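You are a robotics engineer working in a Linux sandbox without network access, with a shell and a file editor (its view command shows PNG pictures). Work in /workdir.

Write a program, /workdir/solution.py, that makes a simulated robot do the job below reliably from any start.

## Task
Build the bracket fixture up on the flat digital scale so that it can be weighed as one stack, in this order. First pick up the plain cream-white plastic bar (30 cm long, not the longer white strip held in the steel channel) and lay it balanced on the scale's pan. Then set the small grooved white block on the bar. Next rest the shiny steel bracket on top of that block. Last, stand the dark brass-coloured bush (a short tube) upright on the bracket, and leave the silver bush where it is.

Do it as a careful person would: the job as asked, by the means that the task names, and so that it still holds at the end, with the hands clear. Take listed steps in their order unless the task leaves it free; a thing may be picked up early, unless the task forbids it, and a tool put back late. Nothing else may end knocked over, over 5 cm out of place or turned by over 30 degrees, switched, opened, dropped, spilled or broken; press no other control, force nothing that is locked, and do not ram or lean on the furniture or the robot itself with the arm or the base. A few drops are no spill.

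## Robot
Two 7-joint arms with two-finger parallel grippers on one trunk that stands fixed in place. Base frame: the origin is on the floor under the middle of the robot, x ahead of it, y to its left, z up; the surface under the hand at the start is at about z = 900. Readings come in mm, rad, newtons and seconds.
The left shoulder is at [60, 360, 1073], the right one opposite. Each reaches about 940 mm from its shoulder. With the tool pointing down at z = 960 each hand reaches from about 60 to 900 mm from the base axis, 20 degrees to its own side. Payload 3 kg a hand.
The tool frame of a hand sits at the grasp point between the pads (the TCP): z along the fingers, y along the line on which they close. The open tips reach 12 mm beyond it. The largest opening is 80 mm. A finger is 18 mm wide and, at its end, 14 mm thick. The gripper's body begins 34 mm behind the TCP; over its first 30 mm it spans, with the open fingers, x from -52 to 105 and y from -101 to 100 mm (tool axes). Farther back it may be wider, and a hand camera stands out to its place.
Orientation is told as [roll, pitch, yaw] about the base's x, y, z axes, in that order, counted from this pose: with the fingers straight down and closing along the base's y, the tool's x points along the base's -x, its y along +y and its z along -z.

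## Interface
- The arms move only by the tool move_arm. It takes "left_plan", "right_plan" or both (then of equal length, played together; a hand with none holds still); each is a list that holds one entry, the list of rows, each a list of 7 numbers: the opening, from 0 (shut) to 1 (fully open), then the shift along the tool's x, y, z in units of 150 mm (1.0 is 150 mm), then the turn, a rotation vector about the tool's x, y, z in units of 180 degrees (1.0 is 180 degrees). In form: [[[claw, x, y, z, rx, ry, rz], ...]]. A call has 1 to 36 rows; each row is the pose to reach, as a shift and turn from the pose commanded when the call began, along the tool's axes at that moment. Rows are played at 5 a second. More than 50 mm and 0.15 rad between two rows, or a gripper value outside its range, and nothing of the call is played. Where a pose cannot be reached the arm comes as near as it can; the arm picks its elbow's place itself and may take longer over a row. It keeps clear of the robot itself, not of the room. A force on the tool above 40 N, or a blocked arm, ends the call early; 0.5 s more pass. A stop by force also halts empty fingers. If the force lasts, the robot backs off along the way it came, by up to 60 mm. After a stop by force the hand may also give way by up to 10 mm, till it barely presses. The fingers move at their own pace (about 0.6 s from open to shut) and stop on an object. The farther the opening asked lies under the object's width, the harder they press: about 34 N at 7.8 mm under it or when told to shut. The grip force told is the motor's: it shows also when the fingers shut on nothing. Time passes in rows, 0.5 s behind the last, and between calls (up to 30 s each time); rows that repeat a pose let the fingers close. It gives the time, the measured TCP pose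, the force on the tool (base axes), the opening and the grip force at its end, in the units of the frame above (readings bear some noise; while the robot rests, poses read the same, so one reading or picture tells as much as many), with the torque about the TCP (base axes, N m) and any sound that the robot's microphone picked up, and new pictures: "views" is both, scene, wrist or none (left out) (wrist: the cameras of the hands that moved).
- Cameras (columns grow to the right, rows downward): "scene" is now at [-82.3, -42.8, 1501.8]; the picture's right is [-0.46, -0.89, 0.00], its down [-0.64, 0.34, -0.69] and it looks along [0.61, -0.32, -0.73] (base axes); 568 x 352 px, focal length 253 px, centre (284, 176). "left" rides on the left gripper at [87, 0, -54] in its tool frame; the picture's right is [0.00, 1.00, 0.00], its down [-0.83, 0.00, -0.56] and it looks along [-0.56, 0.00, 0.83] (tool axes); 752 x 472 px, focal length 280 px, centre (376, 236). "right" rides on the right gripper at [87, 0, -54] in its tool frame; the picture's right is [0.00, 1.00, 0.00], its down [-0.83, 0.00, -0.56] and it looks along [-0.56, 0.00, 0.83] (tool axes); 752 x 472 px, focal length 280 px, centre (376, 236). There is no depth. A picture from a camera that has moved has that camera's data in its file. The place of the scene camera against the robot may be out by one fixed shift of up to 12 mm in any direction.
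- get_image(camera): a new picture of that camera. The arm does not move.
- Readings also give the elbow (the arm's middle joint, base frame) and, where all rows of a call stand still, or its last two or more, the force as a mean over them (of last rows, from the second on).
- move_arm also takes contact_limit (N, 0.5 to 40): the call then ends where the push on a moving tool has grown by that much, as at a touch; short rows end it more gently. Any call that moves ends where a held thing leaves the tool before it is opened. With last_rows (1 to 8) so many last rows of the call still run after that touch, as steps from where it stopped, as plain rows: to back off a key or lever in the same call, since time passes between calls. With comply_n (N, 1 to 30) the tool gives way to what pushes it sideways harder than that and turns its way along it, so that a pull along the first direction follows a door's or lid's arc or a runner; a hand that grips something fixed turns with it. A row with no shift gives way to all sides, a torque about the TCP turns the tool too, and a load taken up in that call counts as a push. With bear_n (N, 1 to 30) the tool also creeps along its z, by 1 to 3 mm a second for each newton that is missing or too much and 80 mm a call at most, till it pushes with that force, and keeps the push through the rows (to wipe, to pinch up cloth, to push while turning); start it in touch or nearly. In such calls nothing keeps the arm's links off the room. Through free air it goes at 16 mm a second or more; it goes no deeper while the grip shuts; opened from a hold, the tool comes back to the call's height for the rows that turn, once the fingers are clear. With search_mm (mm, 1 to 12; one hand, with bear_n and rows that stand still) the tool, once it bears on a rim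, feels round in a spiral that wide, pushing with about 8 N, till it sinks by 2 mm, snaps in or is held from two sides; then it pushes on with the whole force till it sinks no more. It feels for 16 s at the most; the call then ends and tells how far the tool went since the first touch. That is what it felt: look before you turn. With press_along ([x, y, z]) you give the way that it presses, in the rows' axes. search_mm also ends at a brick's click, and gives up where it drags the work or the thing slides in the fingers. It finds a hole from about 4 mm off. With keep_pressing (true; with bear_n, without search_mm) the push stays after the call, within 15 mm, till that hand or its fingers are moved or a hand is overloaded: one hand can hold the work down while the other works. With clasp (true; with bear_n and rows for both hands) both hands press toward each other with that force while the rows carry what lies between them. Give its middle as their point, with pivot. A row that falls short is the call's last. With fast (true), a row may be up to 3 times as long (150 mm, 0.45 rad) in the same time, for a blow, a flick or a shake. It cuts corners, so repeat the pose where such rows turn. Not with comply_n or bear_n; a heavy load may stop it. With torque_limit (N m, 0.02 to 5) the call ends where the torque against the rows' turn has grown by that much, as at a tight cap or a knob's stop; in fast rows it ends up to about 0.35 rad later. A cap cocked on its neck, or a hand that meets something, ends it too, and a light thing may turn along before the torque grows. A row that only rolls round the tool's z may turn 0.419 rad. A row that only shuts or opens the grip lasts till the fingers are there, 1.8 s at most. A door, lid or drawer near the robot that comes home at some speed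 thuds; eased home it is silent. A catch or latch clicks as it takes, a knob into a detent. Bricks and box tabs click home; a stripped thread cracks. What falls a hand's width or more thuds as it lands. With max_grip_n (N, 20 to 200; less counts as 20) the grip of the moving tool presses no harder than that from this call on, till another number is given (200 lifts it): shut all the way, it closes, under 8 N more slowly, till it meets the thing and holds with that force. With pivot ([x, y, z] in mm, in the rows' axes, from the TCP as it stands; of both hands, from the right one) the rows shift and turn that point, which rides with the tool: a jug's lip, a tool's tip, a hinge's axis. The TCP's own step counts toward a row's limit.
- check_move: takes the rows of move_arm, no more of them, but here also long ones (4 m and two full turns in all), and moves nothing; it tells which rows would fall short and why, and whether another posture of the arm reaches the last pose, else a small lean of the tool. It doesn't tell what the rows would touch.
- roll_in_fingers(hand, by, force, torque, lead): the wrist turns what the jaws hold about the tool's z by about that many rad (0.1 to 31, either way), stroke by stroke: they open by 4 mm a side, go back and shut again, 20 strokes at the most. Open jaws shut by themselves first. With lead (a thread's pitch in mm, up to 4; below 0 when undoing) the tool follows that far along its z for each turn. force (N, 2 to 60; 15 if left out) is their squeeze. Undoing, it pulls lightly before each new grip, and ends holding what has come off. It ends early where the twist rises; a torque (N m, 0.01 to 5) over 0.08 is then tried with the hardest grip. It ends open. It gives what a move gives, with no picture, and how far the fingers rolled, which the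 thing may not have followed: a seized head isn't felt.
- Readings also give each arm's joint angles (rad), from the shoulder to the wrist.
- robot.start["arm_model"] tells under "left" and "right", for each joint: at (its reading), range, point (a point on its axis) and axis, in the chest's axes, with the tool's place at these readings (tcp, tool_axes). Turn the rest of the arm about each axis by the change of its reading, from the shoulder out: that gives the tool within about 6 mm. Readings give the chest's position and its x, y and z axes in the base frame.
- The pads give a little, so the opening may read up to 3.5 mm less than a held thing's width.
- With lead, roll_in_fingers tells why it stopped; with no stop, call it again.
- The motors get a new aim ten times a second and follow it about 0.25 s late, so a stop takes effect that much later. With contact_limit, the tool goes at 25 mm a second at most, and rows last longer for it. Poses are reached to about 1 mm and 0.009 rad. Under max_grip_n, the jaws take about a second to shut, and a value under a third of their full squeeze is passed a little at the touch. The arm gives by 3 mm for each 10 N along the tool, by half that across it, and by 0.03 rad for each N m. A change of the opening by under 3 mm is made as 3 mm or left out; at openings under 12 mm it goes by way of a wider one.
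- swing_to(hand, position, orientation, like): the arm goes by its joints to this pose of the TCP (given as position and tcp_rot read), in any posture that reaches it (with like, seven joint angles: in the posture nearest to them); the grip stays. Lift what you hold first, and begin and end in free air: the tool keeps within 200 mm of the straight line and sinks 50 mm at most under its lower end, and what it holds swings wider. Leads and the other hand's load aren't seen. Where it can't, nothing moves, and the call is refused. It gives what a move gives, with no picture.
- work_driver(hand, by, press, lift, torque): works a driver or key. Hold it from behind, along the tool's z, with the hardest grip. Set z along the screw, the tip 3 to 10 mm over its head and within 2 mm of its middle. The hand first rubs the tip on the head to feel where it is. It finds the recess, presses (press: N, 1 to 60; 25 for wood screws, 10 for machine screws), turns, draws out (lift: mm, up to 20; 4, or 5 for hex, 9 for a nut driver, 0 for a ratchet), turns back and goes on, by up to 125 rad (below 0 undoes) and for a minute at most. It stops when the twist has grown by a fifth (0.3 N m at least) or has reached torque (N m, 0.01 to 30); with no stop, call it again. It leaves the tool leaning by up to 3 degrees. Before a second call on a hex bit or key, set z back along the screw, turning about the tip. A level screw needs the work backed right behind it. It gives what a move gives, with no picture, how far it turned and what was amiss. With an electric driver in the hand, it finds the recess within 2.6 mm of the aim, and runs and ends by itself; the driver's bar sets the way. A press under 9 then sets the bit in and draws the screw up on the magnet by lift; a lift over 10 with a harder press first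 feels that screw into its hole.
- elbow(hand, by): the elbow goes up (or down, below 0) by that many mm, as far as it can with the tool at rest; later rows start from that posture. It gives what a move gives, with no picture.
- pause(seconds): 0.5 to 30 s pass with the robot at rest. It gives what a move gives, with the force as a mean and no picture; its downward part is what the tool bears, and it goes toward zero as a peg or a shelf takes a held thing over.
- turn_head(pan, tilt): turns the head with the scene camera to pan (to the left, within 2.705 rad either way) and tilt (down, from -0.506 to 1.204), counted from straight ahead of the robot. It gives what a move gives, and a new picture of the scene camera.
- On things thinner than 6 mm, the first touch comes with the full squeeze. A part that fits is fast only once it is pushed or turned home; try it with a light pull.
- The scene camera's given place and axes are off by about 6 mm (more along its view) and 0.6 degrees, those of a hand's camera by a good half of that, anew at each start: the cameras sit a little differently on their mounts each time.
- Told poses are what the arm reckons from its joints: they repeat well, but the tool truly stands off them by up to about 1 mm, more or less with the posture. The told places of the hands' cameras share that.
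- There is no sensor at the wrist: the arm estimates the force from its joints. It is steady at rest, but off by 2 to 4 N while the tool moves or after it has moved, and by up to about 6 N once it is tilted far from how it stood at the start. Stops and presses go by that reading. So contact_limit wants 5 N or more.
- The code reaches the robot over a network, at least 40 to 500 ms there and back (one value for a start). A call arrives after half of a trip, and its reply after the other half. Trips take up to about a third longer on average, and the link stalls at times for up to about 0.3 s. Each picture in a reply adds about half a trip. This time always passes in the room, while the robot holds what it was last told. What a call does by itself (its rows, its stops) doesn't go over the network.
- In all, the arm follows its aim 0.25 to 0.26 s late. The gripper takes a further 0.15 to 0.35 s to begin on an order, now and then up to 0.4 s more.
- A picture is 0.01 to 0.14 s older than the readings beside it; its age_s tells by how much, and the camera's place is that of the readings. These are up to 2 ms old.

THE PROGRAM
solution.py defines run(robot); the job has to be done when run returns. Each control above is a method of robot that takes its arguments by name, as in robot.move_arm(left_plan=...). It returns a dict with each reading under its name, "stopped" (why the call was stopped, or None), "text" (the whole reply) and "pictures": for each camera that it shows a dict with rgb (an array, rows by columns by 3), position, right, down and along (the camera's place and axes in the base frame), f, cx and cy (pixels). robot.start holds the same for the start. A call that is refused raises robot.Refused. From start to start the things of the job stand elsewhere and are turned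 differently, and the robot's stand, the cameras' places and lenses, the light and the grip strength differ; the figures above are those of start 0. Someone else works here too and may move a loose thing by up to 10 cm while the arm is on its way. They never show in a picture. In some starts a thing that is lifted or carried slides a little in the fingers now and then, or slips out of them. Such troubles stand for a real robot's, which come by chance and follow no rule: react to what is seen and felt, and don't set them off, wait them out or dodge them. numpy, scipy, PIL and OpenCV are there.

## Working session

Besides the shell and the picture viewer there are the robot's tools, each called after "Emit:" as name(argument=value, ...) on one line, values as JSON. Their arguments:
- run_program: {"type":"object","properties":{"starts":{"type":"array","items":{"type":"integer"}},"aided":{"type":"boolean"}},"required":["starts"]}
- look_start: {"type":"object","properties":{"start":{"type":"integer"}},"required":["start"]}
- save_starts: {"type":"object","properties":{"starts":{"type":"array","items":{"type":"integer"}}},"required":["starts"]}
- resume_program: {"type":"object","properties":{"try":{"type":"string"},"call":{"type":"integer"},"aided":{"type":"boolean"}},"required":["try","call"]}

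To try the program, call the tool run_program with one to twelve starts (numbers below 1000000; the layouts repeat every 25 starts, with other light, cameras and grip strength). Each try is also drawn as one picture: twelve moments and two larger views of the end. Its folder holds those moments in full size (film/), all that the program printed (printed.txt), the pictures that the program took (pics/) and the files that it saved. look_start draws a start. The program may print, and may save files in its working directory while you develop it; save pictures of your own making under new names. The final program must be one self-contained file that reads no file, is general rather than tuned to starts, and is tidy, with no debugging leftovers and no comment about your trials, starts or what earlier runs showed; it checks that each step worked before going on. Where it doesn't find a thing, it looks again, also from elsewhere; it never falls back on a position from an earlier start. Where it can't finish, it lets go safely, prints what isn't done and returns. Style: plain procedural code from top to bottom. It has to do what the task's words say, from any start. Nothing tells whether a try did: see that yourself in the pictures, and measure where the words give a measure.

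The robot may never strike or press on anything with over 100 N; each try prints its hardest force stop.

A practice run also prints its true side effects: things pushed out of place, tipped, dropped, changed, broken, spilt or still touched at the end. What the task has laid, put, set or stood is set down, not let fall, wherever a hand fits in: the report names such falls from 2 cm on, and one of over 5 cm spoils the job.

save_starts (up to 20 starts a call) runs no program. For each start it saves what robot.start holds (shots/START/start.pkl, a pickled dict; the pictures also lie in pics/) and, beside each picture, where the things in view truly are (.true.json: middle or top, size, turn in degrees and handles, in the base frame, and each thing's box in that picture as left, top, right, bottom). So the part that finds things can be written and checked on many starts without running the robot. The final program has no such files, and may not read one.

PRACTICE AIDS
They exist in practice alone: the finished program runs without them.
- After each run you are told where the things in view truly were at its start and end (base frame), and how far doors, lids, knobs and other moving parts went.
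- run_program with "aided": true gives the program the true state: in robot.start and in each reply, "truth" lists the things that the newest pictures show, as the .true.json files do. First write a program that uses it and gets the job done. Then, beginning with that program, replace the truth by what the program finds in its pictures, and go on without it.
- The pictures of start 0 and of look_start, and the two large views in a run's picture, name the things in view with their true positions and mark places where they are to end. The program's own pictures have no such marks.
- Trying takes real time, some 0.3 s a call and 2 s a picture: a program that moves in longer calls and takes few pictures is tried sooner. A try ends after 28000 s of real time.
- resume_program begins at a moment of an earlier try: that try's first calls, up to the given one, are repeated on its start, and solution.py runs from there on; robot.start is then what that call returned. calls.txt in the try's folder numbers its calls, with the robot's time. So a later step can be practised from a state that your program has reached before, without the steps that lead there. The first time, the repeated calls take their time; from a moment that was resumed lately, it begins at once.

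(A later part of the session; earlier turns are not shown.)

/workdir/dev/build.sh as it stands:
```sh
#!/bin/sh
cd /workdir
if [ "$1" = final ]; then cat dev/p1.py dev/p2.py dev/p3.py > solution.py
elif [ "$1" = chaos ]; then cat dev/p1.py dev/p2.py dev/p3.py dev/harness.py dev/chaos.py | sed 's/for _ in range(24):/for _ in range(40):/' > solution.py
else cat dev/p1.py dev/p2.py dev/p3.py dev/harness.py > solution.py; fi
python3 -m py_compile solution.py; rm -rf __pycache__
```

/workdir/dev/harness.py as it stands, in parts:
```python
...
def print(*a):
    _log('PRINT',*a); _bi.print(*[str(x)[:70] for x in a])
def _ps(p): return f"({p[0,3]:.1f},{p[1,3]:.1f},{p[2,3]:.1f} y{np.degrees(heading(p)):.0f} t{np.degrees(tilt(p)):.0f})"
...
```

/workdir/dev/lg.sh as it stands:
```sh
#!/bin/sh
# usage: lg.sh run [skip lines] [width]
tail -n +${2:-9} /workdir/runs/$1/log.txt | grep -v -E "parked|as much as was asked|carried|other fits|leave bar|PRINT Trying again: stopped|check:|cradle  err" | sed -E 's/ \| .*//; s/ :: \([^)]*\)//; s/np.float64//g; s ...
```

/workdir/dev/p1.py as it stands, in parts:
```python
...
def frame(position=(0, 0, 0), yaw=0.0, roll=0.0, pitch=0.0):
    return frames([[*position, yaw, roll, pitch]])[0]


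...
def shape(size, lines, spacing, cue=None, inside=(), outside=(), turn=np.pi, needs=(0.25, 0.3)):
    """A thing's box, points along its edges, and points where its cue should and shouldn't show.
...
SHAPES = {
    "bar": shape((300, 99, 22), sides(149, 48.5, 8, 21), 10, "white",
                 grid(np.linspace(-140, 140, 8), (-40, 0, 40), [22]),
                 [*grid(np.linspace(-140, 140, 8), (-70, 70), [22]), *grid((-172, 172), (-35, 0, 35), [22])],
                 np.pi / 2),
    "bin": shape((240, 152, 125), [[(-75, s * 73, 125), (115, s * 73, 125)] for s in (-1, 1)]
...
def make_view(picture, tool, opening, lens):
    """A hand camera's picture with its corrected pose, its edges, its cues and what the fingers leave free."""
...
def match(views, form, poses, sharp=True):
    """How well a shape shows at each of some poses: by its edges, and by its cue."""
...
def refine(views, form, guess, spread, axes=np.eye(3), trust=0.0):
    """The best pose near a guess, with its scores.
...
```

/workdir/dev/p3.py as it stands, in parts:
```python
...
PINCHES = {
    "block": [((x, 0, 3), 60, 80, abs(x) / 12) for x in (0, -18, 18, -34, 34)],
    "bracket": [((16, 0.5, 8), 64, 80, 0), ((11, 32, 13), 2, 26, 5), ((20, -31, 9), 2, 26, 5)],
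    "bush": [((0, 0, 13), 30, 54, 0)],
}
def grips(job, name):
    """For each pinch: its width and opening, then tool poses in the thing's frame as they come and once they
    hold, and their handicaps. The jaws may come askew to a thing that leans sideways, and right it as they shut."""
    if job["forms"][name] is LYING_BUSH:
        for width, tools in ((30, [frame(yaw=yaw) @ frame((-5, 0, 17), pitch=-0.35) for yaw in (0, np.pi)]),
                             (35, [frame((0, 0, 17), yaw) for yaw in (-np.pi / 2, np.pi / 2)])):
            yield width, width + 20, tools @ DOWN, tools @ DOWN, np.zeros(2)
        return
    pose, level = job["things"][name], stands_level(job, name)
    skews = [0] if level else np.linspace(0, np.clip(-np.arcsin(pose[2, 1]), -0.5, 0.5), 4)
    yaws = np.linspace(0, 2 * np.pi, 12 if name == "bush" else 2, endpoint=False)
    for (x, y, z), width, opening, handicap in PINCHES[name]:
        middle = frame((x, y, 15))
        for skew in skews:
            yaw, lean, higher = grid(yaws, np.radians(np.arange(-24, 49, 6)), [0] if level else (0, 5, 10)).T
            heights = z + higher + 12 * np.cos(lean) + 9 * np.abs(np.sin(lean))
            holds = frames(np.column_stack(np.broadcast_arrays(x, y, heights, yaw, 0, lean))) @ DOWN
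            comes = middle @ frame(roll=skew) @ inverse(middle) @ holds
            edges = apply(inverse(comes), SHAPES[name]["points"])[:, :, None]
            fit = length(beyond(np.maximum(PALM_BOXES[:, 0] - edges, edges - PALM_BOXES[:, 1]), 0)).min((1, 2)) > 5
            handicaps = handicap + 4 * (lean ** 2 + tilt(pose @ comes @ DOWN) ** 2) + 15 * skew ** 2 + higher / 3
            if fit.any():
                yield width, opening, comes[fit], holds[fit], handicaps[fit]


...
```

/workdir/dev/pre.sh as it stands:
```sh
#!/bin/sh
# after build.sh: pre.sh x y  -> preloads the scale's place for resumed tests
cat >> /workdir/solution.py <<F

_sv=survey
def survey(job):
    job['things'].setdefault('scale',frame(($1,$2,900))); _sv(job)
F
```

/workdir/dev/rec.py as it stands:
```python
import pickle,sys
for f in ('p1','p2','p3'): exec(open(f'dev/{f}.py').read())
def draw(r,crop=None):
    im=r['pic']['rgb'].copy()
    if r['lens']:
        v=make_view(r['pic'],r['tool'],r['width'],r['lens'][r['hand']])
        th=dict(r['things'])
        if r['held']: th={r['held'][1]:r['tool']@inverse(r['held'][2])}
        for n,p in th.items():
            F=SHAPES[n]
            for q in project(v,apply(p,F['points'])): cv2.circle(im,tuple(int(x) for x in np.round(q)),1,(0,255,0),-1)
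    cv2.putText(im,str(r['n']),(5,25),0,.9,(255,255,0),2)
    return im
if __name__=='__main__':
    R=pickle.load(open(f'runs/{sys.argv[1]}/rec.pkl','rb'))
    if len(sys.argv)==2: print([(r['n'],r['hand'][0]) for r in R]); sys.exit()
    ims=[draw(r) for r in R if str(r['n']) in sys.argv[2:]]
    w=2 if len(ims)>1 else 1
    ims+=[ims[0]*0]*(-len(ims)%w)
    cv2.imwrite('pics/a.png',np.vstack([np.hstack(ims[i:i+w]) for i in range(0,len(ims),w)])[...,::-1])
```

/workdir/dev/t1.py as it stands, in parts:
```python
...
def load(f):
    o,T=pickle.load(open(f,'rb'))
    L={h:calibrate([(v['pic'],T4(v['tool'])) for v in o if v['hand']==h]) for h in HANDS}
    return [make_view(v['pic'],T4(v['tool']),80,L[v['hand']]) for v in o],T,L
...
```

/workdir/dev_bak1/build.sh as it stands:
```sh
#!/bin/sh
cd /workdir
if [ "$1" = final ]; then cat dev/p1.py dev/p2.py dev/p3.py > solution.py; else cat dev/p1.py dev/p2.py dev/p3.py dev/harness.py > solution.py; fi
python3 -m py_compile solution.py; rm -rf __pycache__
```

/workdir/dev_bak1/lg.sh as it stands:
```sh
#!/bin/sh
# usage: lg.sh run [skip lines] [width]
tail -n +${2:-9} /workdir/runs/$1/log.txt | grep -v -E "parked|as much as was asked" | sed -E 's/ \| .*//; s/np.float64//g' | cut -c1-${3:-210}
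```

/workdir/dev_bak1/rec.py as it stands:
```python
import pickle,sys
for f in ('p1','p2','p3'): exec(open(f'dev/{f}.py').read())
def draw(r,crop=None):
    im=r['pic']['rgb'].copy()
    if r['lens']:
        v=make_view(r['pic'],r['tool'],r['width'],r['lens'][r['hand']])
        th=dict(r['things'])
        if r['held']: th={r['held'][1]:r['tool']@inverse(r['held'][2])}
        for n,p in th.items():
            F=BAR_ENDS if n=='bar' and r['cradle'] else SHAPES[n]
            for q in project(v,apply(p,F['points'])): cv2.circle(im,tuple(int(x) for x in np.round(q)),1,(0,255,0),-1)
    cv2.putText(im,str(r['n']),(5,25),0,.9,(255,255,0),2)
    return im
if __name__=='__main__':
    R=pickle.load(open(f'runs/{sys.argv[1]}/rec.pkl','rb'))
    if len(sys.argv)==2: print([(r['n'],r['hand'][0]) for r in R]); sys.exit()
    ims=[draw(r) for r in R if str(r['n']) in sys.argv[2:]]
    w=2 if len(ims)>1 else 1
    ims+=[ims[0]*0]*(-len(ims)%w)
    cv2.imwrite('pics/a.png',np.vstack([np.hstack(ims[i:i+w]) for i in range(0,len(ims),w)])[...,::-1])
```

View /workdir/runs/015_start15/film.png

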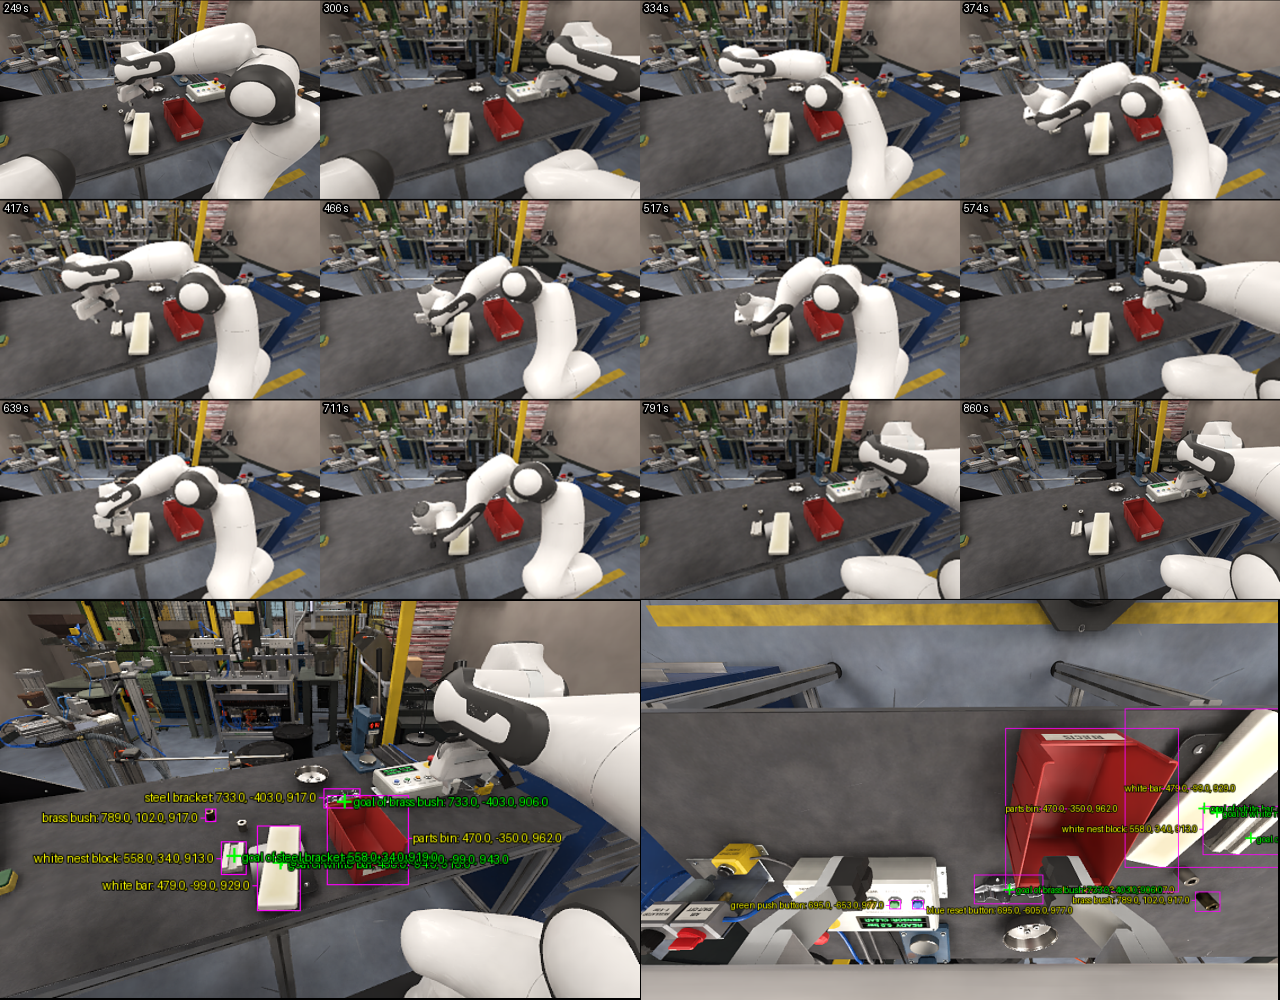

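```bash
cd /workdir; python3 dev/rec.py 015_start15 | head -30 | cut -c1-120
```

```text
[(3, 'l'), (4, 'r'), (6, 'l'), (7, 'r'), (9, 'l'), (10, 'r'), (12, 'l'), (13, 'r'), (22, 'r'), (29, 'r'), (31, 'r'), (33
```

```bash
cd /workdir; cat dev/rec.py; python3 - <<'E'
import pickle,numpy as np,cv2
R=pickle.load(open('runs/015_start15/rec.pkl','rb'))
print([(r['n'],r['hand'][0]) for r in R][:30])
ims=[]
for n in (45,58,79,103):
    r=[r for r in R if r['n']==n][0]
    im=r['pic']['rgb']; ims.append(im)
im=np.vstack([np.hstack(ims[:2]),np.hstack(ims[2:])])
cv2.imwrite('pics/a.png',im[...,::-1])
E
```

```text
import pickle,sys
for f in ('p1','p2','p3'): exec(open(f'dev/{f}.py').read())
def draw(r,crop=None):
    im=r['pic']['rgb'].copy()
    if r['lens']:
        v=make_view(r['pic'],r['tool'],r['width'],r['lens'][r['hand']])
        th=dict(r['things'])
        if r['held']: th={r['held'][1]:r['tool']@inverse(r['held'][2])}
        for n,p in th.items():
            F=SHAPES[n]
            for q in project(v,apply(p,F['points'])): cv2.circle(im,tuple(int(x) for x in np.round(q)),1,(0,255,0),-1)
    cv2.putText(im,str(r['n']),(5,25),0,.9,(255,255,0),2)
    return im
if __name__=='__main__':
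    R=pickle.load(open(f'runs/{sys.argv[1]}/rec.pkl','rb'))
    if len(sys.argv)==2: print([(r['n'],r['hand'][0]) for r in R]); sys.exit()
    ims=[draw(r) for r in R if str(r['n']) in sys.argv[2:]]
    w=2 if len(ims)>1 else 1
    ims+=[ims[0]*0]*(-len(ims)%w)
    cv2.imwrite('pics/a.png',np.vstack([np.hstack(ims[i:i+w]) for i in range(0,len(ims),w)])[...,::-1])
[(3, 'l'), (4, 'r'), (6, 'l'), (7, 'r'), (9, 'l'), (10, 'r'), (12, 'l'), (13, 'r'), (22, 'r'), (29, 'r'), (31, 'r'), (33, 'r'), (40, 'r'), (45, 'r'), (52, 'r'), (58, 'l'), (68, 'r'), (70, 'r'), (72, 'r'), (79, 'r'), (91, 'r'), (103, 'r'), (115, 'r'), (127, 'r'), (139, 'r'), (151, 'r'), (163, 'r'), (175, 'r'), (187, 'r'), (199, 'r')]
```

View /workdir/pics/a.png

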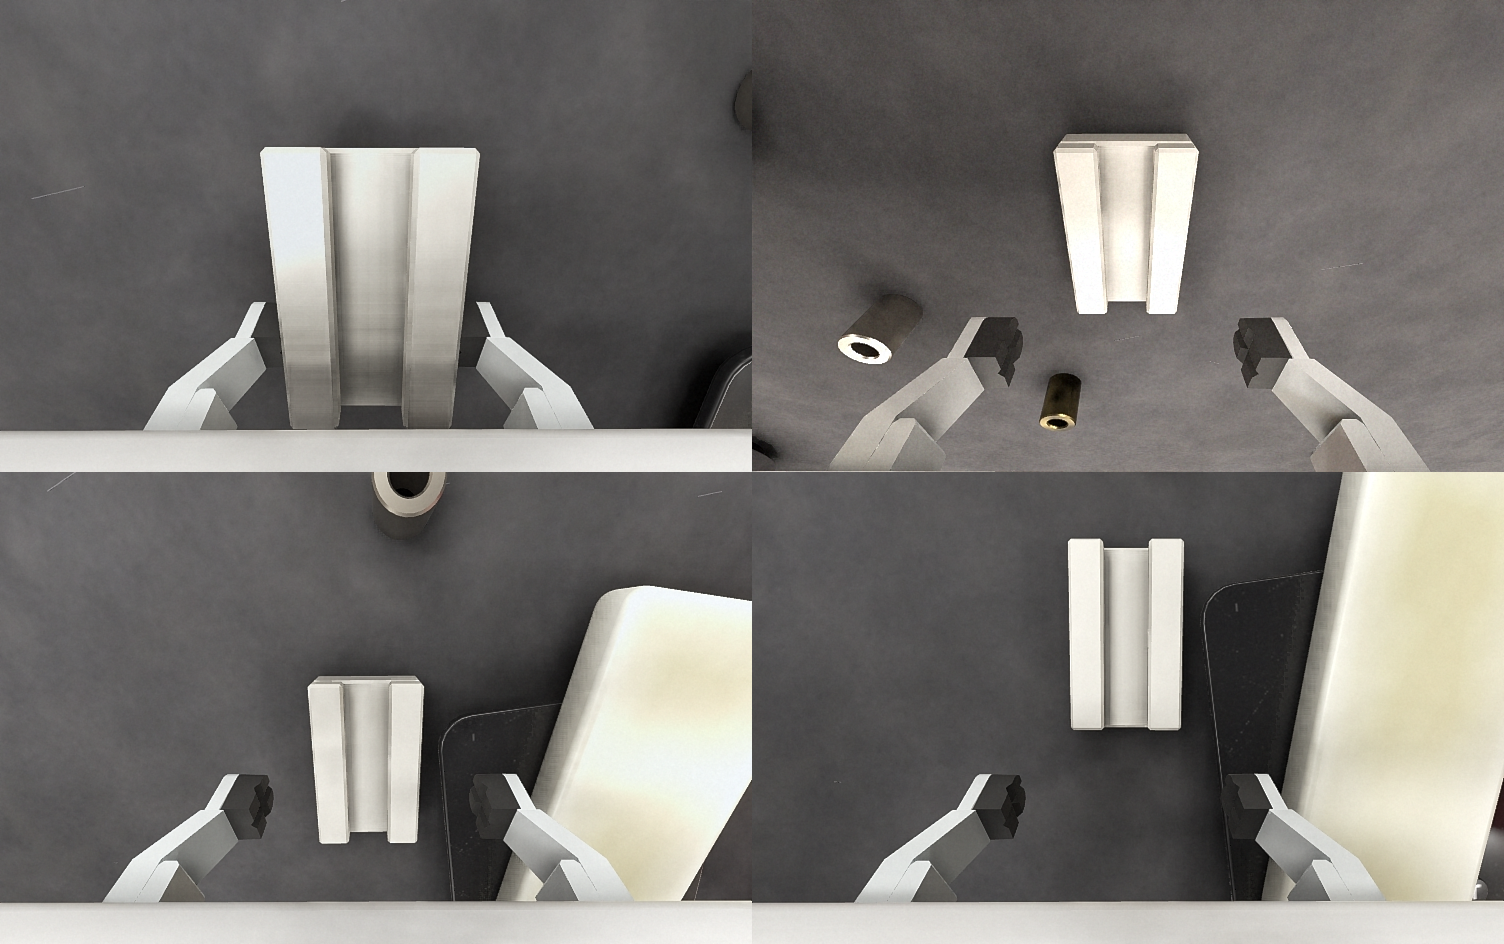

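```bash
cd /workdir; cat > dev/t8.py <<'E'
import pickle
for f in ('p1','p2','p3'): exec(open(f'dev/{f}.py').read())
R=pickle.load(open('runs/015_start15/rec.pkl','rb'))
V=[];
for r in R:
    if r['n'] in (79,91,103,115,127,139,151): V.append(make_view(r['pic'],r['tool'],r['width'],r['lens'][r['hand']]))
p,e,c=refine(V,SHAPES['block'],frame((558,34,900),np.radians(-8)),(2,2,0,0,0,.02)); print(p[:3,3],e)
for z in np.arange(8,25,1.):
    F=shape((100,60,26),[[(s*50,-10,z),(s*50,10,z)] for s in(-1,1)],2)
    G=shape((100,60,26),[[(-45,s*12,z),(45,s*12,z)] for s in(-1,1)],2)
    print(z,round(match(V,F,p[None])[0][0],2),round(match(V,G,p[None])[0][0],2))
E
python3 dev/t8.py; grep -n "" runs/015_start15/calls.txt | sed -n '160,185p' | cut -c1-100; grep "move:" runs/015_start15/log.txt | sed -n 3,10p | cut -c1-260
```

```text
[559.24330548  33.87477979 900.        ] 0.6591704936876689
8.0 0.19 0.38
9.0 0.19 0.39
10.0 0.2 0.4
11.0 0.24 0.42
12.0 0.34 0.43
13.0 0.49 0.44
14.0 0.59 0.45
15.0 0.61 0.46
16.0 0.54 0.48
17.0 0.44 0.49
18.0 0.33 0.5
19.0 0.26 0.52
20.0 0.21 0.54
21.0 0.17 0.56
22.0 0.15 0.58
23.0 0.13 0.6
24.0 0.12 0.62
160:160 386.7 s check_move
161:161 391.6 s move_arm
162:162 391.7 s get_image
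163:163 393.2 s move_arm
164:164 396.1 s move_arm
165:165 397.9 s move_arm
166:166 400.9 s move_arm
167:167 402.7 s move_arm
168:168 404.9 s move_arm
169:169 410.0 s move_arm
170:170 411.1 s move_arm
171:171 415.4 s move_arm
172:172 415.5 s get_image
173:173 417.5 s move_arm
174:174 417.5 s get_image
175:175 419.3 s move_arm
176:176 419.4 s get_image
177:177 423.5 s move_arm
178:178 427.2 s check_move
179:179 427.9 s check_move
180:180 428.4 s check_move
181:181 433.8 s move_arm
182:182 437.2 s move_arm
183:183 437.3 s get_image
184:184 438.8 s move_arm
185:185 441.4 s move_arm
[62 401s] move: stopped in row 12 (left hand): the held thing left the tool; the commanded pose is now the measured one ([528.2, -13.2, 975.1], [-0.2, 0.7, 1.0], 0.0)
[81 441s] move: stopped in row 10 (right hand): the force on the tool changed by as much as was asked; the commanded pose now lies on the row's li ([589.1, 29.7, 932.4], [-0.2, -0.6, 0.5], 79.9)
[93 466s] move: stopped in row 10 (right hand): the force on the tool changed by as much as was asked; the commanded pose now lies on the row's li ([587.2, 30.5, 932.3], [1.3, 0.0, -0.5], 79.9)
[105 491s] move: stopped in row 9 (right hand): the force on the tool changed by as much as was asked; the commanded pose now lies on the row's lin ([516.8, 41.3, 933.4], [0.3, 0.6, -1.2], 79.9)
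[117 517s] move: stopped in row 9 (right hand): the force on the tool changed by as much as was asked; the commanded pose now lies on the row's lin ([585.8, 31.2, 932.9], [-1.2, -0.8, 0.5], 79.9)
[129 542s] move: stopped in row 11 (right hand): the force on the tool changed by as much as was asked; the commanded pose now lies on the row's li ([519.5, 38.9, 932.0], [-1.2, 0.4, 0.0], 79.9)
[141 565s] move: stopped in row 11 (right hand): the force on the tool changed by as much as was asked; the commanded pose now lies on the row's li ([597.7, 27.3, 925.2], [0.6, -0.5, 0.4], 79.9)
[153 592s] move: stopped in row 13 (right hand): the force on the tool changed by as much as was asked; the commanded pose now lies on the row's li ([599.6, 29.6, 923.1], [0.9, 0.5, -1.3], 79.9)
```

```bash
cd /workdir; python3 - <<'E'
s=open('dev/p3.py').read()
s=s.replace("""    "block": [((x, 0, 3), 60, 80, abs(x) / 12) for x in (0, -18, 18, -34, 34)],
""","""    "block": [((x, 0, 3), 60, 80, abs(x) / 12) for x in (0, -18, 18, -34, 34)]
    + [((0, y, 16.5), 18, 28, 9) for y in (-21, 21)],
""")
s=s.replace("""        for skew in skews:
""","""        for skew in skews if opening - width > 15 else [0]:
""")
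open('dev/p3.py','w').write(s)
E
dev/build.sh; dev/pre.sh 470 -94
```

```text
(no output)
```

Emit:
resume_program(try="015_start15", call=177, aided=true)

```text
start 15: the program ran to its end; ended at 683 s after 116 calls; force stops 0; side effects: none; picture: runs/016_start15/film.png
truly, at the start (base frame, mm): white bar middle [460.0, -350.0, 1036.0], turned -90.0 degrees; parts scale pan top [488.0, -94.0, 918.0], turned -90.0 degrees; white nest block middle [844.0, -17.0, 913.0], turned -52.0 degrees; steel bracket middle [733.0, -403.0, 917.0], turned -80.0 degrees; brass bush middle [789.0, 102.0, 917.0], turned -166.0 degrees; parts bin middle [470.0, -350.0, 962.0], turned -90.0 degrees; blue reset button middle [695.0, -605.0, 977.0], slid to -0.0 (shut 0.0, open 4.0); parts scale tare button middle [384.0, -149.0, 919.0], slid to -0.0 (shut 0.0, open 2.0); parts scale middle [470.0, -94.0, 909.0], turned -90.0 degrees; green push button middle [695.0, -653.0, 977.0], slid to -0.0 (shut 0.0, open 4.0); steel bush middle [690.0, -4.0, 917.0], turned -90.0 degrees; yellow weld button middle [695.0, -701.0, 977.0], slid to -0.0 (shut 0.0, open 4.0)
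truly, at the end (base frame, mm): white bar middle [479.0, -106.0, 929.0], turned -13.0 degrees; parts scale pan top [488.0, -94.0, 918.0], turned -90.0 degrees; white nest block middle [480.0, -108.0, 953.0], turned -14.0 degrees; steel bracket middle [481.0, -108.0, 983.0], turned -44.0 degrees; brass bush middle [490.0, -114.0, 986.0], turned 88.0 degrees; parts bin middle [470.0, -350.0, 962.0], turned -90.0 degrees; blue reset button middle [695.0, -605.0, 977.0], slid to -0.0 (shut 0.0, open 4.0); green push button middle [695.0, -653.0, 977.0], slid to -0.0 (shut 0.0, open 4.0)
truly, parts that move: blue reset button slides from 0 (shut) to 4 (open) mm: -0 at the start, -0 to -0 on the way, -0 at the end; parts scale tare button slides from 0 (shut) to 2 (open) mm: -0 at the start, -0 to -0 on the way, -0 at the end; green push button slides from 0 (shut) to 4 (open) mm: -0 at the start, -0 to -0 on the way, -0 at the end; yellow weld button slides from 0 (shut) to 4 (open) mm: -0 at the start, -0 to -0 on the way, -0 at the end; red emergency stop button slides from 0 (shut) to 8 (open) mm: 0 at the start, 0 to 0 on the way, 0 at the end; red main switch turns from 0 (shut) to 90 (open) degrees: 90 at the start, 90 to 90 on the way, 90 at the end
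Trying again: stopped in row 7 (left hand): the held thing left the tool; the comman
The stack stands on the scale.
```

```bash
cd /workdir; dev/lg.sh 016_start15 1 200 | head -60
```

```text
13 find bar True (478,-100,918 y-16 t0) err [-0 -1 0. ] true y-16 t90 z[918, 940] 0.65/0.93
13 find bin True (468,-351,900 y0 t0) err [-1 -1 0] true y-90 t0 z[900, 1025] 0.59/0.75
13 find block True (338,447,900 y-6 t0) err [ 2 -0 0. ] true y-5 t0 z[900, 926] 0.50/0.82
13 find bush True (788,100,900 y-0 t0) err [-0 -1 0] true y-168 t0 z[900, 935] 0.60/-0.00
13 find silver bush True (689,-5,900 y-0 t0) err [-0 -1 0] true y-90 t0 z[900, 935] 0.60/0.62
13 find bracket True (732,-405,900 y-80 t0) err [-0 -2 0. ] true y-80 t0 z[900, 934] 0.34/0.90
16 transfer block left cost 2 grip [ 0. 0. 18.] lean 24 skew 0 tool (338,447,917 y-6 t24) goal (478,-100,940 y-1 t0) s 298 clear 200
18 find block True (337,448,900 y-5 t0) err [1 0 0. ] true y-5 t0 z[900, 926] 0.55/0.71
21 shut 59.9
23 move: row 7 (left hand): SLIP ([466, -50, 976], [-1, 1, 1], 0)
23 release block (466,-50,958 y-1 t0) [-1, 1, 1]
35 find block True (446,10,909 y0 t20) err [ 0 -1 0] true y0 t20 z[900, 945] 0.61/0.89
36 transfer block right cost 7 grip [18. 0. 21.] lean 6 skew 6 tool (465,17,929 y0 t14) goal (460,200,900 y-0 t0) s 489 clear 13
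39 find block True (446,12,909 y0 t20) err [ 0 -0 0] true y0 t20 z[900, 945] 0.54/0.77
42 shut 61.4
44 hold block w 61 change (-0,-1,0 y-1 t3) nominal err [-0 0 -0] true y-1 t7 z[918, 952] fit err [-1. -0 0] 0.29/0.71
47 release block (460,199,901 y0 t0) [0, 0, -0]
51 find block True (461,199,900 y1 t0) err [ 0. -0 0. ] true y1 t0 z[900, 926] 0.53/0.77
56 transfer block right cost 0 grip [ 0. 0. 15.] lean 0 skew 0 tool (461,199,915 y1 t0) goal (479,-107,940 y-13 t0) s 602 clear 124
59 find block True (460,199,900 y1 t0) err [-0 -0 0. ] true y1 t0 z[900, 926] 0.55/0.77
62 shut 59.9
64 hold block w 59 change (0,0,-0 y0 t0) nominal err [-0 -0 1] true y-13 t0 z[961, 988] fit err [-0 0 0] 0.30/0.26
67 release block (479,-107,939 y-14 t0) [1, 0, 1]
71 find block True (481,-108,940 y-14 t0) err [ 1 -0 0. ] true y-14 t0 z[940, 966] 0.36/0.46
73 transfer bracket right cost 0 grip [16. 0. 20.] lean 0 skew 0 tool (735,-420,920 y-80 t0) goal (481,-108,966 y-44 t0) s 593 clear 32
75 find bracket True (733,-403,900 y-80 t0) err [ 0 -0 0. ] true y-80 t0 z[900, 934] 0.30/0.75
78 shut 64.8
81 hold bracket w 64 change (0,0,0 y-0 t0) nominal err [-1 -0 0] true y-44 t1 z[986, 1022] fit err [-0 -0 0] 0.33/0.69
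84 release bracket (481,-108,966 y-44 t0) [0, -1, -2]
88 find bracket True (481,-108,966 y-44 t0) err [ 0 -0 0. ] true y-44 t0 z[966, 1000] 0.40/0.75
90 transfer bush left cost 1 grip [ 0. 0. 27.] lean 12 skew 0 tool (788,100,926 y-30 t12) goal (489,-115,968 y-104 t0) s 646 clear 45
93 find bush True (790,102,900 y-0 t0) err [1 0. 0] true y-168 t0 z[900, 935] 0.52/0.60
96 shut 29.2
99 hold bush w 29 change (-0,0,-0 y-0 t3) nominal err [-1 -0 -0] true y88 t0 z[990, 1025] fit err [-1 -1 -1] 0.43/0.40
102 release bush (489,-115,969 y-104 t0) [-0, -0, 1]
106 find bush True (489,-114,968 y-0 t0) err [-0 -0 -0] true y88 t0 z[969, 1004] 0.38/0.59
116 find bush True (490,-115,968 y-0 t0) err [ 0 -1 -0] true y88 t0 z[969, 1004] 0.50/0.83
116 find bracket True (481,-109,966 y-45 t0) err [ 0 -1 0. ] true y-44 t0 z[966, 1000] 0.41/0.67
116 find bar True (478,-108,918 y-13 t0) err [-0 -2 0. ] true y-13 t90 z[918, 940] 0.69/0.73
116 PRINT The stack stands on the scale.
116 end, real 482
```

```bash
cd /workdir; dev/build.sh chaos; sed -i 's/; _bi.print(\*\[str(x)\[:70\] for x in a\])/; (a[0].startswith("Trying") or _bi.print(*[str(x)[:70] for x in a]))/' dev/harness.py; dev/build.sh chaos; grep -n "^def print" -A2 solution.py
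```

```text
1153:def print(*a):
1154-    _log('PRINT',*a); (a[0].startswith("Trying") or _bi.print(*[str(x)[:70] for x in a]))
1155-def _ps(p): return f"({p[0,3]:.1f},{p[1,3]:.1f},{p[2,3]:.1f} y{np.degrees(heading(p)):.0f} t{np.degrees(tilt(p)):.0f})"
```

Emit:
run_program(starts=[4,5,6,7,8,10], aided=true)

```text
start 4: the program ran to its end; ended at 1059 s after 444 calls; force stops 0; side effects: bush tipped; picture: runs/017_start4/film.png
truly, at the start (base frame, mm): white bar middle [460.0, -300.0, 1036.0], turned -90.0 degrees; parts scale pan top [488.0, 160.0, 918.0], turned -90.0 degrees; white nest block middle [851.0, 386.0, 913.0], turned -101.0 degrees; steel bracket middle [782.0, -43.0, 917.0], turned -5.0 degrees; brass bush middle [665.0, 13.0, 917.0], turned -73.0 degrees; parts bin middle [470.0, -300.0, 962.0], turned -90.0 degrees; parts scale middle [470.0, 160.0, 909.0], turned -90.0 degrees; steel bush middle [690.0, 250.0, 917.0], turned -90.0 degrees
truly, at the end (base frame, mm): white bar middle [488.0, 159.0, 929.0], turned -90.0 degrees; parts scale pan top [488.0, 160.0, 918.0], turned -90.0 degrees; white nest block middle [487.0, 156.0, 953.0], turned -91.0 degrees; steel bracket middle [492.0, 162.0, 983.0], turned -48.0 degrees; brass bush middle [499.0, 156.0, 986.0], turned 11.0 degrees; parts bin middle [470.0, -300.0, 962.0], turned -90.0 degrees; blue reset button middle [695.0, -555.0, 977.0], slid to -0.0 (shut 0.0, open 4.0); green push button middle [695.0, -603.0, 977.0], slid to -0.0 (shut 0.0, open 4.0); yellow weld button middle [695.0, -651.0, 977.0], slid to -0.0 (shut 0.0, open 4.0)
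truly, parts that move: parts scale tare button slides from 0 (shut) to 2 (open) mm: -0 at the start, -0 to -0 on the way, -0 at the end; blue reset button slides from 0 (shut) to 4 (open) mm: -0 at the start, -0 to -0 on the way, -0 at the end; green push button slides from 0 (shut) to 4 (open) mm: -0 at the start, -0 to -0 on the way, -0 at the end; yellow weld button slides from 0 (shut) to 4 (open) mm: -0 at the start, -0 to -0 on the way, -0 at the end; white teach button slides from 0 (shut) to 4 (open) mm: -0 at the start, -0 to -0 on the way, -0 at the end; red main switch turns from 0 (shut) to 90 (open) degrees: 90 at the start, 90 to 90 on the way, 90 at the end; red emergency stop button slides from 0 (shut) to 8 (open) mm: 0 at the start, 0 to 0 on the way, 0 at the end
The stack stands on the scale.

start 5: the program ran to its end; ended at 1735 s after 587 calls; force stops 0; side effects: none; picture: runs/017_start5/film.png
truly, at the start (base frame, mm): white bar middle [410.0, -350.0, 1036.0], turned -90.0 degrees; parts scale pan top [438.0, 52.0, 918.0], turned -90.0 degrees; white nest block middle [670.0, 478.0, 913.0], turned -81.0 degrees; steel bracket middle [646.0, -259.0, 917.0], turned 76.0 degrees; brass bush middle [770.0, -87.0, 917.0], turned -90.0 degrees; steel bush middle [640.0, 142.0, 917.0], turned -90.0 degrees; parts bin middle [420.0, -350.0, 962.0], turned -90.0 degrees; parts scale middle [420.0, 52.0, 909.0], turned -90.0 degrees
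truly, at the end (base frame, mm): white bar middle [387.0, 19.0, 929.0], turned -73.0 degrees; parts scale pan top [438.0, 52.0, 918.0], turned -90.0 degrees; white nest block middle [476.0, 69.0, 931.0], turned -75.0 degrees; steel bracket middle [425.0, 49.0, 960.0], turned 82.0 degrees; brass bush middle [770.0, -87.0, 917.0], turned -90.0 degrees; parts bin middle [420.0, -350.0, 962.0], turned -90.0 degrees; blue reset button middle [645.0, -605.0, 977.0], slid to -0.0 (shut 0.0, open 4.0); green push button middle [645.0, -653.0, 977.0], slid to -0.0 (shut 0.0, open 4.0); sponge middle [600.0, 670.0, 916.0]; yellow weld button middle [645.0, -701.0, 977.0], slid to -0.0 (shut 0.0, open 4.0); white teach button middle [645.0, -749.0, 977.0], slid to -0.0 (shut 0.0, open 4.0)
truly, parts that move: parts scale tare button slides from 0 (shut) to 2 (open) mm: -0 at the start, -0 to 0.7 on the way, 0.2 at the end; blue reset button slides from 0 (shut) to 4 (open) mm: -0 at the start, -0 to -0 on the way, -0 at the end; green push button slides from 0 (shut) to 4 (open) mm: -0 at the start, -0 to -0 on the way, -0 at the end; yellow weld button slides from 0 (shut) to 4 (open) mm: -0 at the start, -0 to -0 on the way, -0 at the end; white teach button slides from 0 (shut) to 4 (open) mm: -0 at the start, -0 to -0 on the way, -0 at the end; red main switch turns from 0 (shut) to 90 (open) degrees: 90 at the start, 90 to 90 on the way, 90 at the end; red emergency stop button slides from 0 (shut) to 8 (open) mm: 0 at the start, 0 to 0 on the way, 0 at the end
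Not done: bracket, bush

start 6: the program ran to its end; ended at 1085 s after 1268 calls; force stops 0; side effects: nest block tipped; picture: runs/017_start6/film.png
truly, at the start (base frame, mm): white bar middle [460.0, -300.0, 1036.0], turned -90.0 degrees; parts scale pan top [488.0, -56.0, 918.0], turned -90.0 degrees; white nest block middle [569.0, 279.0, 913.0], turned 6.0 degrees; steel bracket middle [753.0, -174.0, 917.0], turned 135.0 degrees; brass bush middle [537.0, 178.0, 917.0], turned -42.0 degrees; parts bin middle [470.0, -300.0, 962.0], turned -90.0 degrees; blue reset button middle [695.0, -555.0, 977.0], slid to -0.0 (shut 0.0, open 4.0); parts scale tare button middle [384.0, -111.0, 919.0], slid to -0.0 (shut 0.0, open 2.0); parts scale middle [470.0, -56.0, 909.0], turned -90.0 degrees; steel bush middle [690.0, 34.0, 917.0], turned -90.0 degrees; green push button middle [695.0, -603.0, 977.0], slid to -0.0 (shut 0.0, open 4.0)
truly, at the end (base frame, mm): white bar middle [481.0, -47.0, 929.0], turned -7.0 degrees; parts scale pan top [488.0, -56.0, 918.0], turned -90.0 degrees; white nest block middle [501.0, 61.0, 930.0], turned -3.0 degrees; steel bracket middle [753.0, -174.0, 917.0], turned 135.0 degrees; brass bush middle [537.0, 178.0, 917.0], turned -42.0 degrees; parts bin middle [470.0, -300.0, 962.0], turned -90.0 degrees; blue reset button middle [695.0, -555.0, 977.0], slid to -0.0 (shut 0.0, open 4.0); green push button middle [695.0, -603.0, 977.0], slid to -0.0 (shut 0.0, open 4.0); yellow weld button middle [695.0, -651.0, 977.0], slid to -0.0 (shut 0.0, open 4.0)
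truly, parts that move: blue reset button slides from 0 (shut) to 4 (open) mm: -0 at the start, -0 to -0 on the way, -0 at the end; parts scale tare button slides from 0 (shut) to 2 (open) mm: -0 at the start, -0 to -0 on the way, -0 at the end; green push button slides from 0 (shut) to 4 (open) mm: -0 at the start, -0 to -0 on the way, -0 at the end; yellow weld button slides from 0 (shut) to 4 (open) mm: -0 at the start, -0 to -0 on the way, -0 at the end; white teach button slides from 0 (shut) to 4 (open) mm: -0 at the start, -0 to -0 on the way, -0 at the end; red main switch turns from 0 (shut) to 90 (open) degrees: 90 at the start, 90 to 90 on the way, 90 at the end; red emergency stop button slides from 0 (shut) to 8 (open) mm: 0 at the start, 0 to 0 on the way, 0 at the end
Not done: block, bracket, bush

start 7: the program ran to its end; ended at 1003 s after 418 calls; force stops 0; side effects: none; picture: runs/017_start7/film.png
truly, at the start (base frame, mm): white bar middle [460.0, -250.0, 1036.0], turned -90.0 degrees; parts scale pan top [488.0, -50.0, 918.0], turned -90.0 degrees; white nest block middle [779.0, 216.0, 913.0], turned -37.0 degrees; steel bracket middle [705.0, -268.0, 917.0], turned 81.0 degrees; brass bush middle [550.0, 193.0, 917.0], turned 85.0 degrees; parts bin middle [470.0, -250.0, 962.0], turned -90.0 degrees; blue reset button middle [695.0, -505.0, 977.0], slid to -0.0 (shut 0.0, open 4.0); steel bush middle [690.0, 40.0, 917.0], turned -90.0 degrees; parts scale middle [470.0, -50.0, 909.0], turned -90.0 degrees; green push button middle [695.0, -553.0, 977.0], slid to -0.0 (shut 0.0, open 4.0); yellow weld button middle [695.0, -601.0, 977.0], slid to -0.0 (shut 0.0, open 4.0); white teach button middle [695.0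, -649.0, 977.0], slid to -0.0 (shut 0.0, open 4.0)
truly, at the end (base frame, mm): white bar middle [482.0, -51.0, 929.0], turned -15.0 degrees; white nest block middle [482.0, -50.0, 953.0], turned -16.0 degrees; steel bracket middle [482.0, -51.0, 983.0], turned 57.0 degrees; brass bush middle [487.0, -41.0, 986.0], turned 2.0 degrees; parts bin middle [470.0, -250.0, 962.0], turned -90.0 degrees; blue reset button middle [695.0, -505.0, 977.0], slid to -0.0 (shut 0.0, open 4.0); green push button middle [695.0, -553.0, 977.0], slid to -0.0 (shut 0.0, open 4.0); yellow weld button middle [695.0, -601.0, 977.0], slid to -0.0 (shut 0.0, open 4.0); white teach button middle [695.0, -649.0, 977.0], slid to -0.0 (shut 0.0, open 4.0)
truly, parts that move: blue reset button slides from 0 (shut) to 4 (open) mm: -0 at the start, -0 to -0 on the way, -0 at the end; green push button slides from 0 (shut) to 4 (open) mm: -0 at the start, -0 to -0 on the way, -0 at the end; yellow weld button slides from 0 (shut) to 4 (open) mm: -0 at the start, -0 to -0 on the way, -0 at the end; white teach button slides from 0 (shut) to 4 (open) mm: -0 at the start, -0 to -0 on the way, -0 at the end; parts scale tare button slides from 0 (shut) to 2 (open) mm: -0 at the start, -0 to -0 on the way, -0 at the end; red main switch turns from 0 (shut) to 90 (open) degrees: 90 at the start, 90 to 90 on the way, 90 at the end; red emergency stop button slides from 0 (shut) to 8 (open) mm: 0 at the start, 0 to 0 on the way, 0 at the end; press ram slides from 0 (shut) to 62 (open) mm: -0 at the start, -0 to -0 on the way, -0 at the end
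The stack stands on the scale.

start 8: the program ran to its end; ended at 1068 s after 1374 calls; force stops 0; side effects: none; picture: runs/017_start8/film.png
truly, at the start (base frame, mm): white bar middle [460.0, -250.0, 1036.0], turned -90.0 degrees; parts scale pan top [488.0, 212.0, 918.0], turned -90.0 degrees; white nest block middle [618.0, 476.0, 913.0], turned -171.0 degrees; steel bracket middle [843.0, 132.0, 917.0], turned -148.0 degrees; brass bush middle [792.0, 261.0, 917.0], turned -34.0 degrees; steel bush middle [690.0, 302.0, 917.0], turned -90.0 degrees; parts bin middle [470.0, -250.0, 962.0], turned -90.0 degrees; parts scale middle [470.0, 212.0, 909.0], turned -90.0 degrees
truly, at the end (base frame, mm): white bar middle [488.0, 210.0, 929.0], turned -89.0 degrees; parts scale pan top [488.0, 212.0, 918.0], turned -90.0 degrees; white nest block middle [477.0, 212.0, 953.0], turned 86.0 degrees; steel bracket middle [558.0, 179.0, 956.0], turned -171.0 degrees; brass bush middle [792.0, 261.0, 917.0], turned -34.0 degrees; parts bin middle [470.0, -250.0, 962.0], turned -90.0 degrees; blue reset button middle [695.0, -505.0, 977.0], slid to -0.0 (shut 0.0, open 4.0); green push button middle [695.0, -553.0, 977.0], slid to -0.0 (shut 0.0, open 4.0); yellow weld button middle [695.0, -601.0, 977.0], slid to -0.0 (shut 0.0, open 4.0); white teach button middle [695.0, -649.0, 977.0], slid to -0.0 (shut 0.0, open 4.0); parts scale middle [470.0, 212.0, 909.0], turned -90.0 degrees
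truly, parts that move: parts scale tare button slides from 0 (shut) to 2 (open) mm: -0 at the start, -0 to -0 on the way, -0 at the end; blue reset button slides from 0 (shut) to 4 (open) mm: -0 at the start, -0 to -0 on the way, -0 at the end; green push button slides from 0 (shut) to 4 (open) mm: -0 at the start, -0 to -0 on the way, -0 at the end; yellow weld button slides from 0 (shut) to 4 (open) mm: -0 at the start, -0 to -0 on the way, -0 at the end; white teach button slides from 0 (shut) to 4 (open) mm: -0 at the start, -0 to -0 on the way, -0 at the end; red main switch turns from 0 (shut) to 90 (open) degrees: 90 at the start, 90 to 90 on the way, 90 at the end; red emergency stop button slides from 0 (shut) to 8 (open) mm: 0 at the start, 0 to 0 on the way, 0 at the end; press ram slides from 0 (shut) to 62 (open) mm: -0 at the start, -0 to -0 on the way, -0 at the end
Not done: bracket, bush

start 10: the program ran to its end; ended at 1146 s after 463 calls; force stops 0; side effects: bush tipped; bush was dropped, not set down; picture: runs/017_start10/film.png
truly, at the start (base frame, mm): white bar middle [410.0, -250.0, 1036.0], turned -90.0 degrees; parts scale pan top [438.0, 197.0, 918.0], turned -90.0 degrees; white nest block middle [764.0, 240.0, 913.0], turned -156.0 degrees; steel bracket middle [759.0, 20.0, 917.0], turned 105.0 degrees; brass bush middle [625.0, 72.0, 917.0], turned 99.0 degrees; steel bush middle [640.0, 287.0, 917.0], turned -90.0 degrees; parts scale middle [420.0, 197.0, 909.0], turned -90.0 degrees; parts bin middle [420.0, -250.0, 962.0], turned -90.0 degrees
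truly, at the end (base frame, mm): white bar middle [440.0, 196.0, 929.0], turned -90.0 degrees; parts scale pan top [438.0, 197.0, 918.0], turned -90.0 degrees; white nest block middle [437.0, 194.0, 953.0], turned -90.0 degrees; steel bracket middle [438.0, 198.0, 983.0], turned 73.0 degrees; brass bush middle [621.0, 141.0, 914.0], turned 96.0 degrees; blue reset button middle [645.0, -505.0, 977.0], slid to -0.0 (shut 0.0, open 4.0); parts bin middle [420.0, -250.0, 962.0], turned -90.0 degrees; green push button middle [645.0, -553.0, 977.0], slid to -0.0 (shut 0.0, open 4.0); yellow weld button middle [645.0, -601.0, 977.0], slid to -0.0 (shut 0.0, open 4.0); white teach button middle [645.0, -649.0, 977.0], slid to -0.0 (shut 0.0, open 4.0); red main switch middle [640.0, -725.0, 981.0], turned to 90.0 degrees (shut 0.0, open 90.0); parts scale middle [420.0, 197.0, 909.0], turned -90.0 degrees
truly, parts that move: parts scale tare button slides from 0 (shut) to 2 (open) mm: -0 at the start, -0 to -0 on the way, -0 at the end; press ram slides from 0 (shut) to 62 (open) mm: -0 at the start, -0 to -0 on the way, -0 at the end; blue reset button slides from 0 (shut) to 4 (open) mm: -0 at the start, -0 to -0 on the way, -0 at the end; green push button slides from 0 (shut) to 4 (open) mm: -0 at the start, -0 to -0 on the way, -0 at the end; yellow weld button slides from 0 (shut) to 4 (open) mm: -0 at the start, -0 to -0 on the way, -0 at the end; white teach button slides from 0 (shut) to 4 (open) mm: -0 at the start, -0 to -0 on the way, -0 at the end; red main switch turns from 0 (shut) to 90 (open) degrees: 90 at the start, 90 to 90 on the way, 90 at the end; red emergency stop button slides from 0 (shut) to 8 (open) mm: 0 at the start, 0 to 0 on the way, 0 at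 the end
Not done: bush
```

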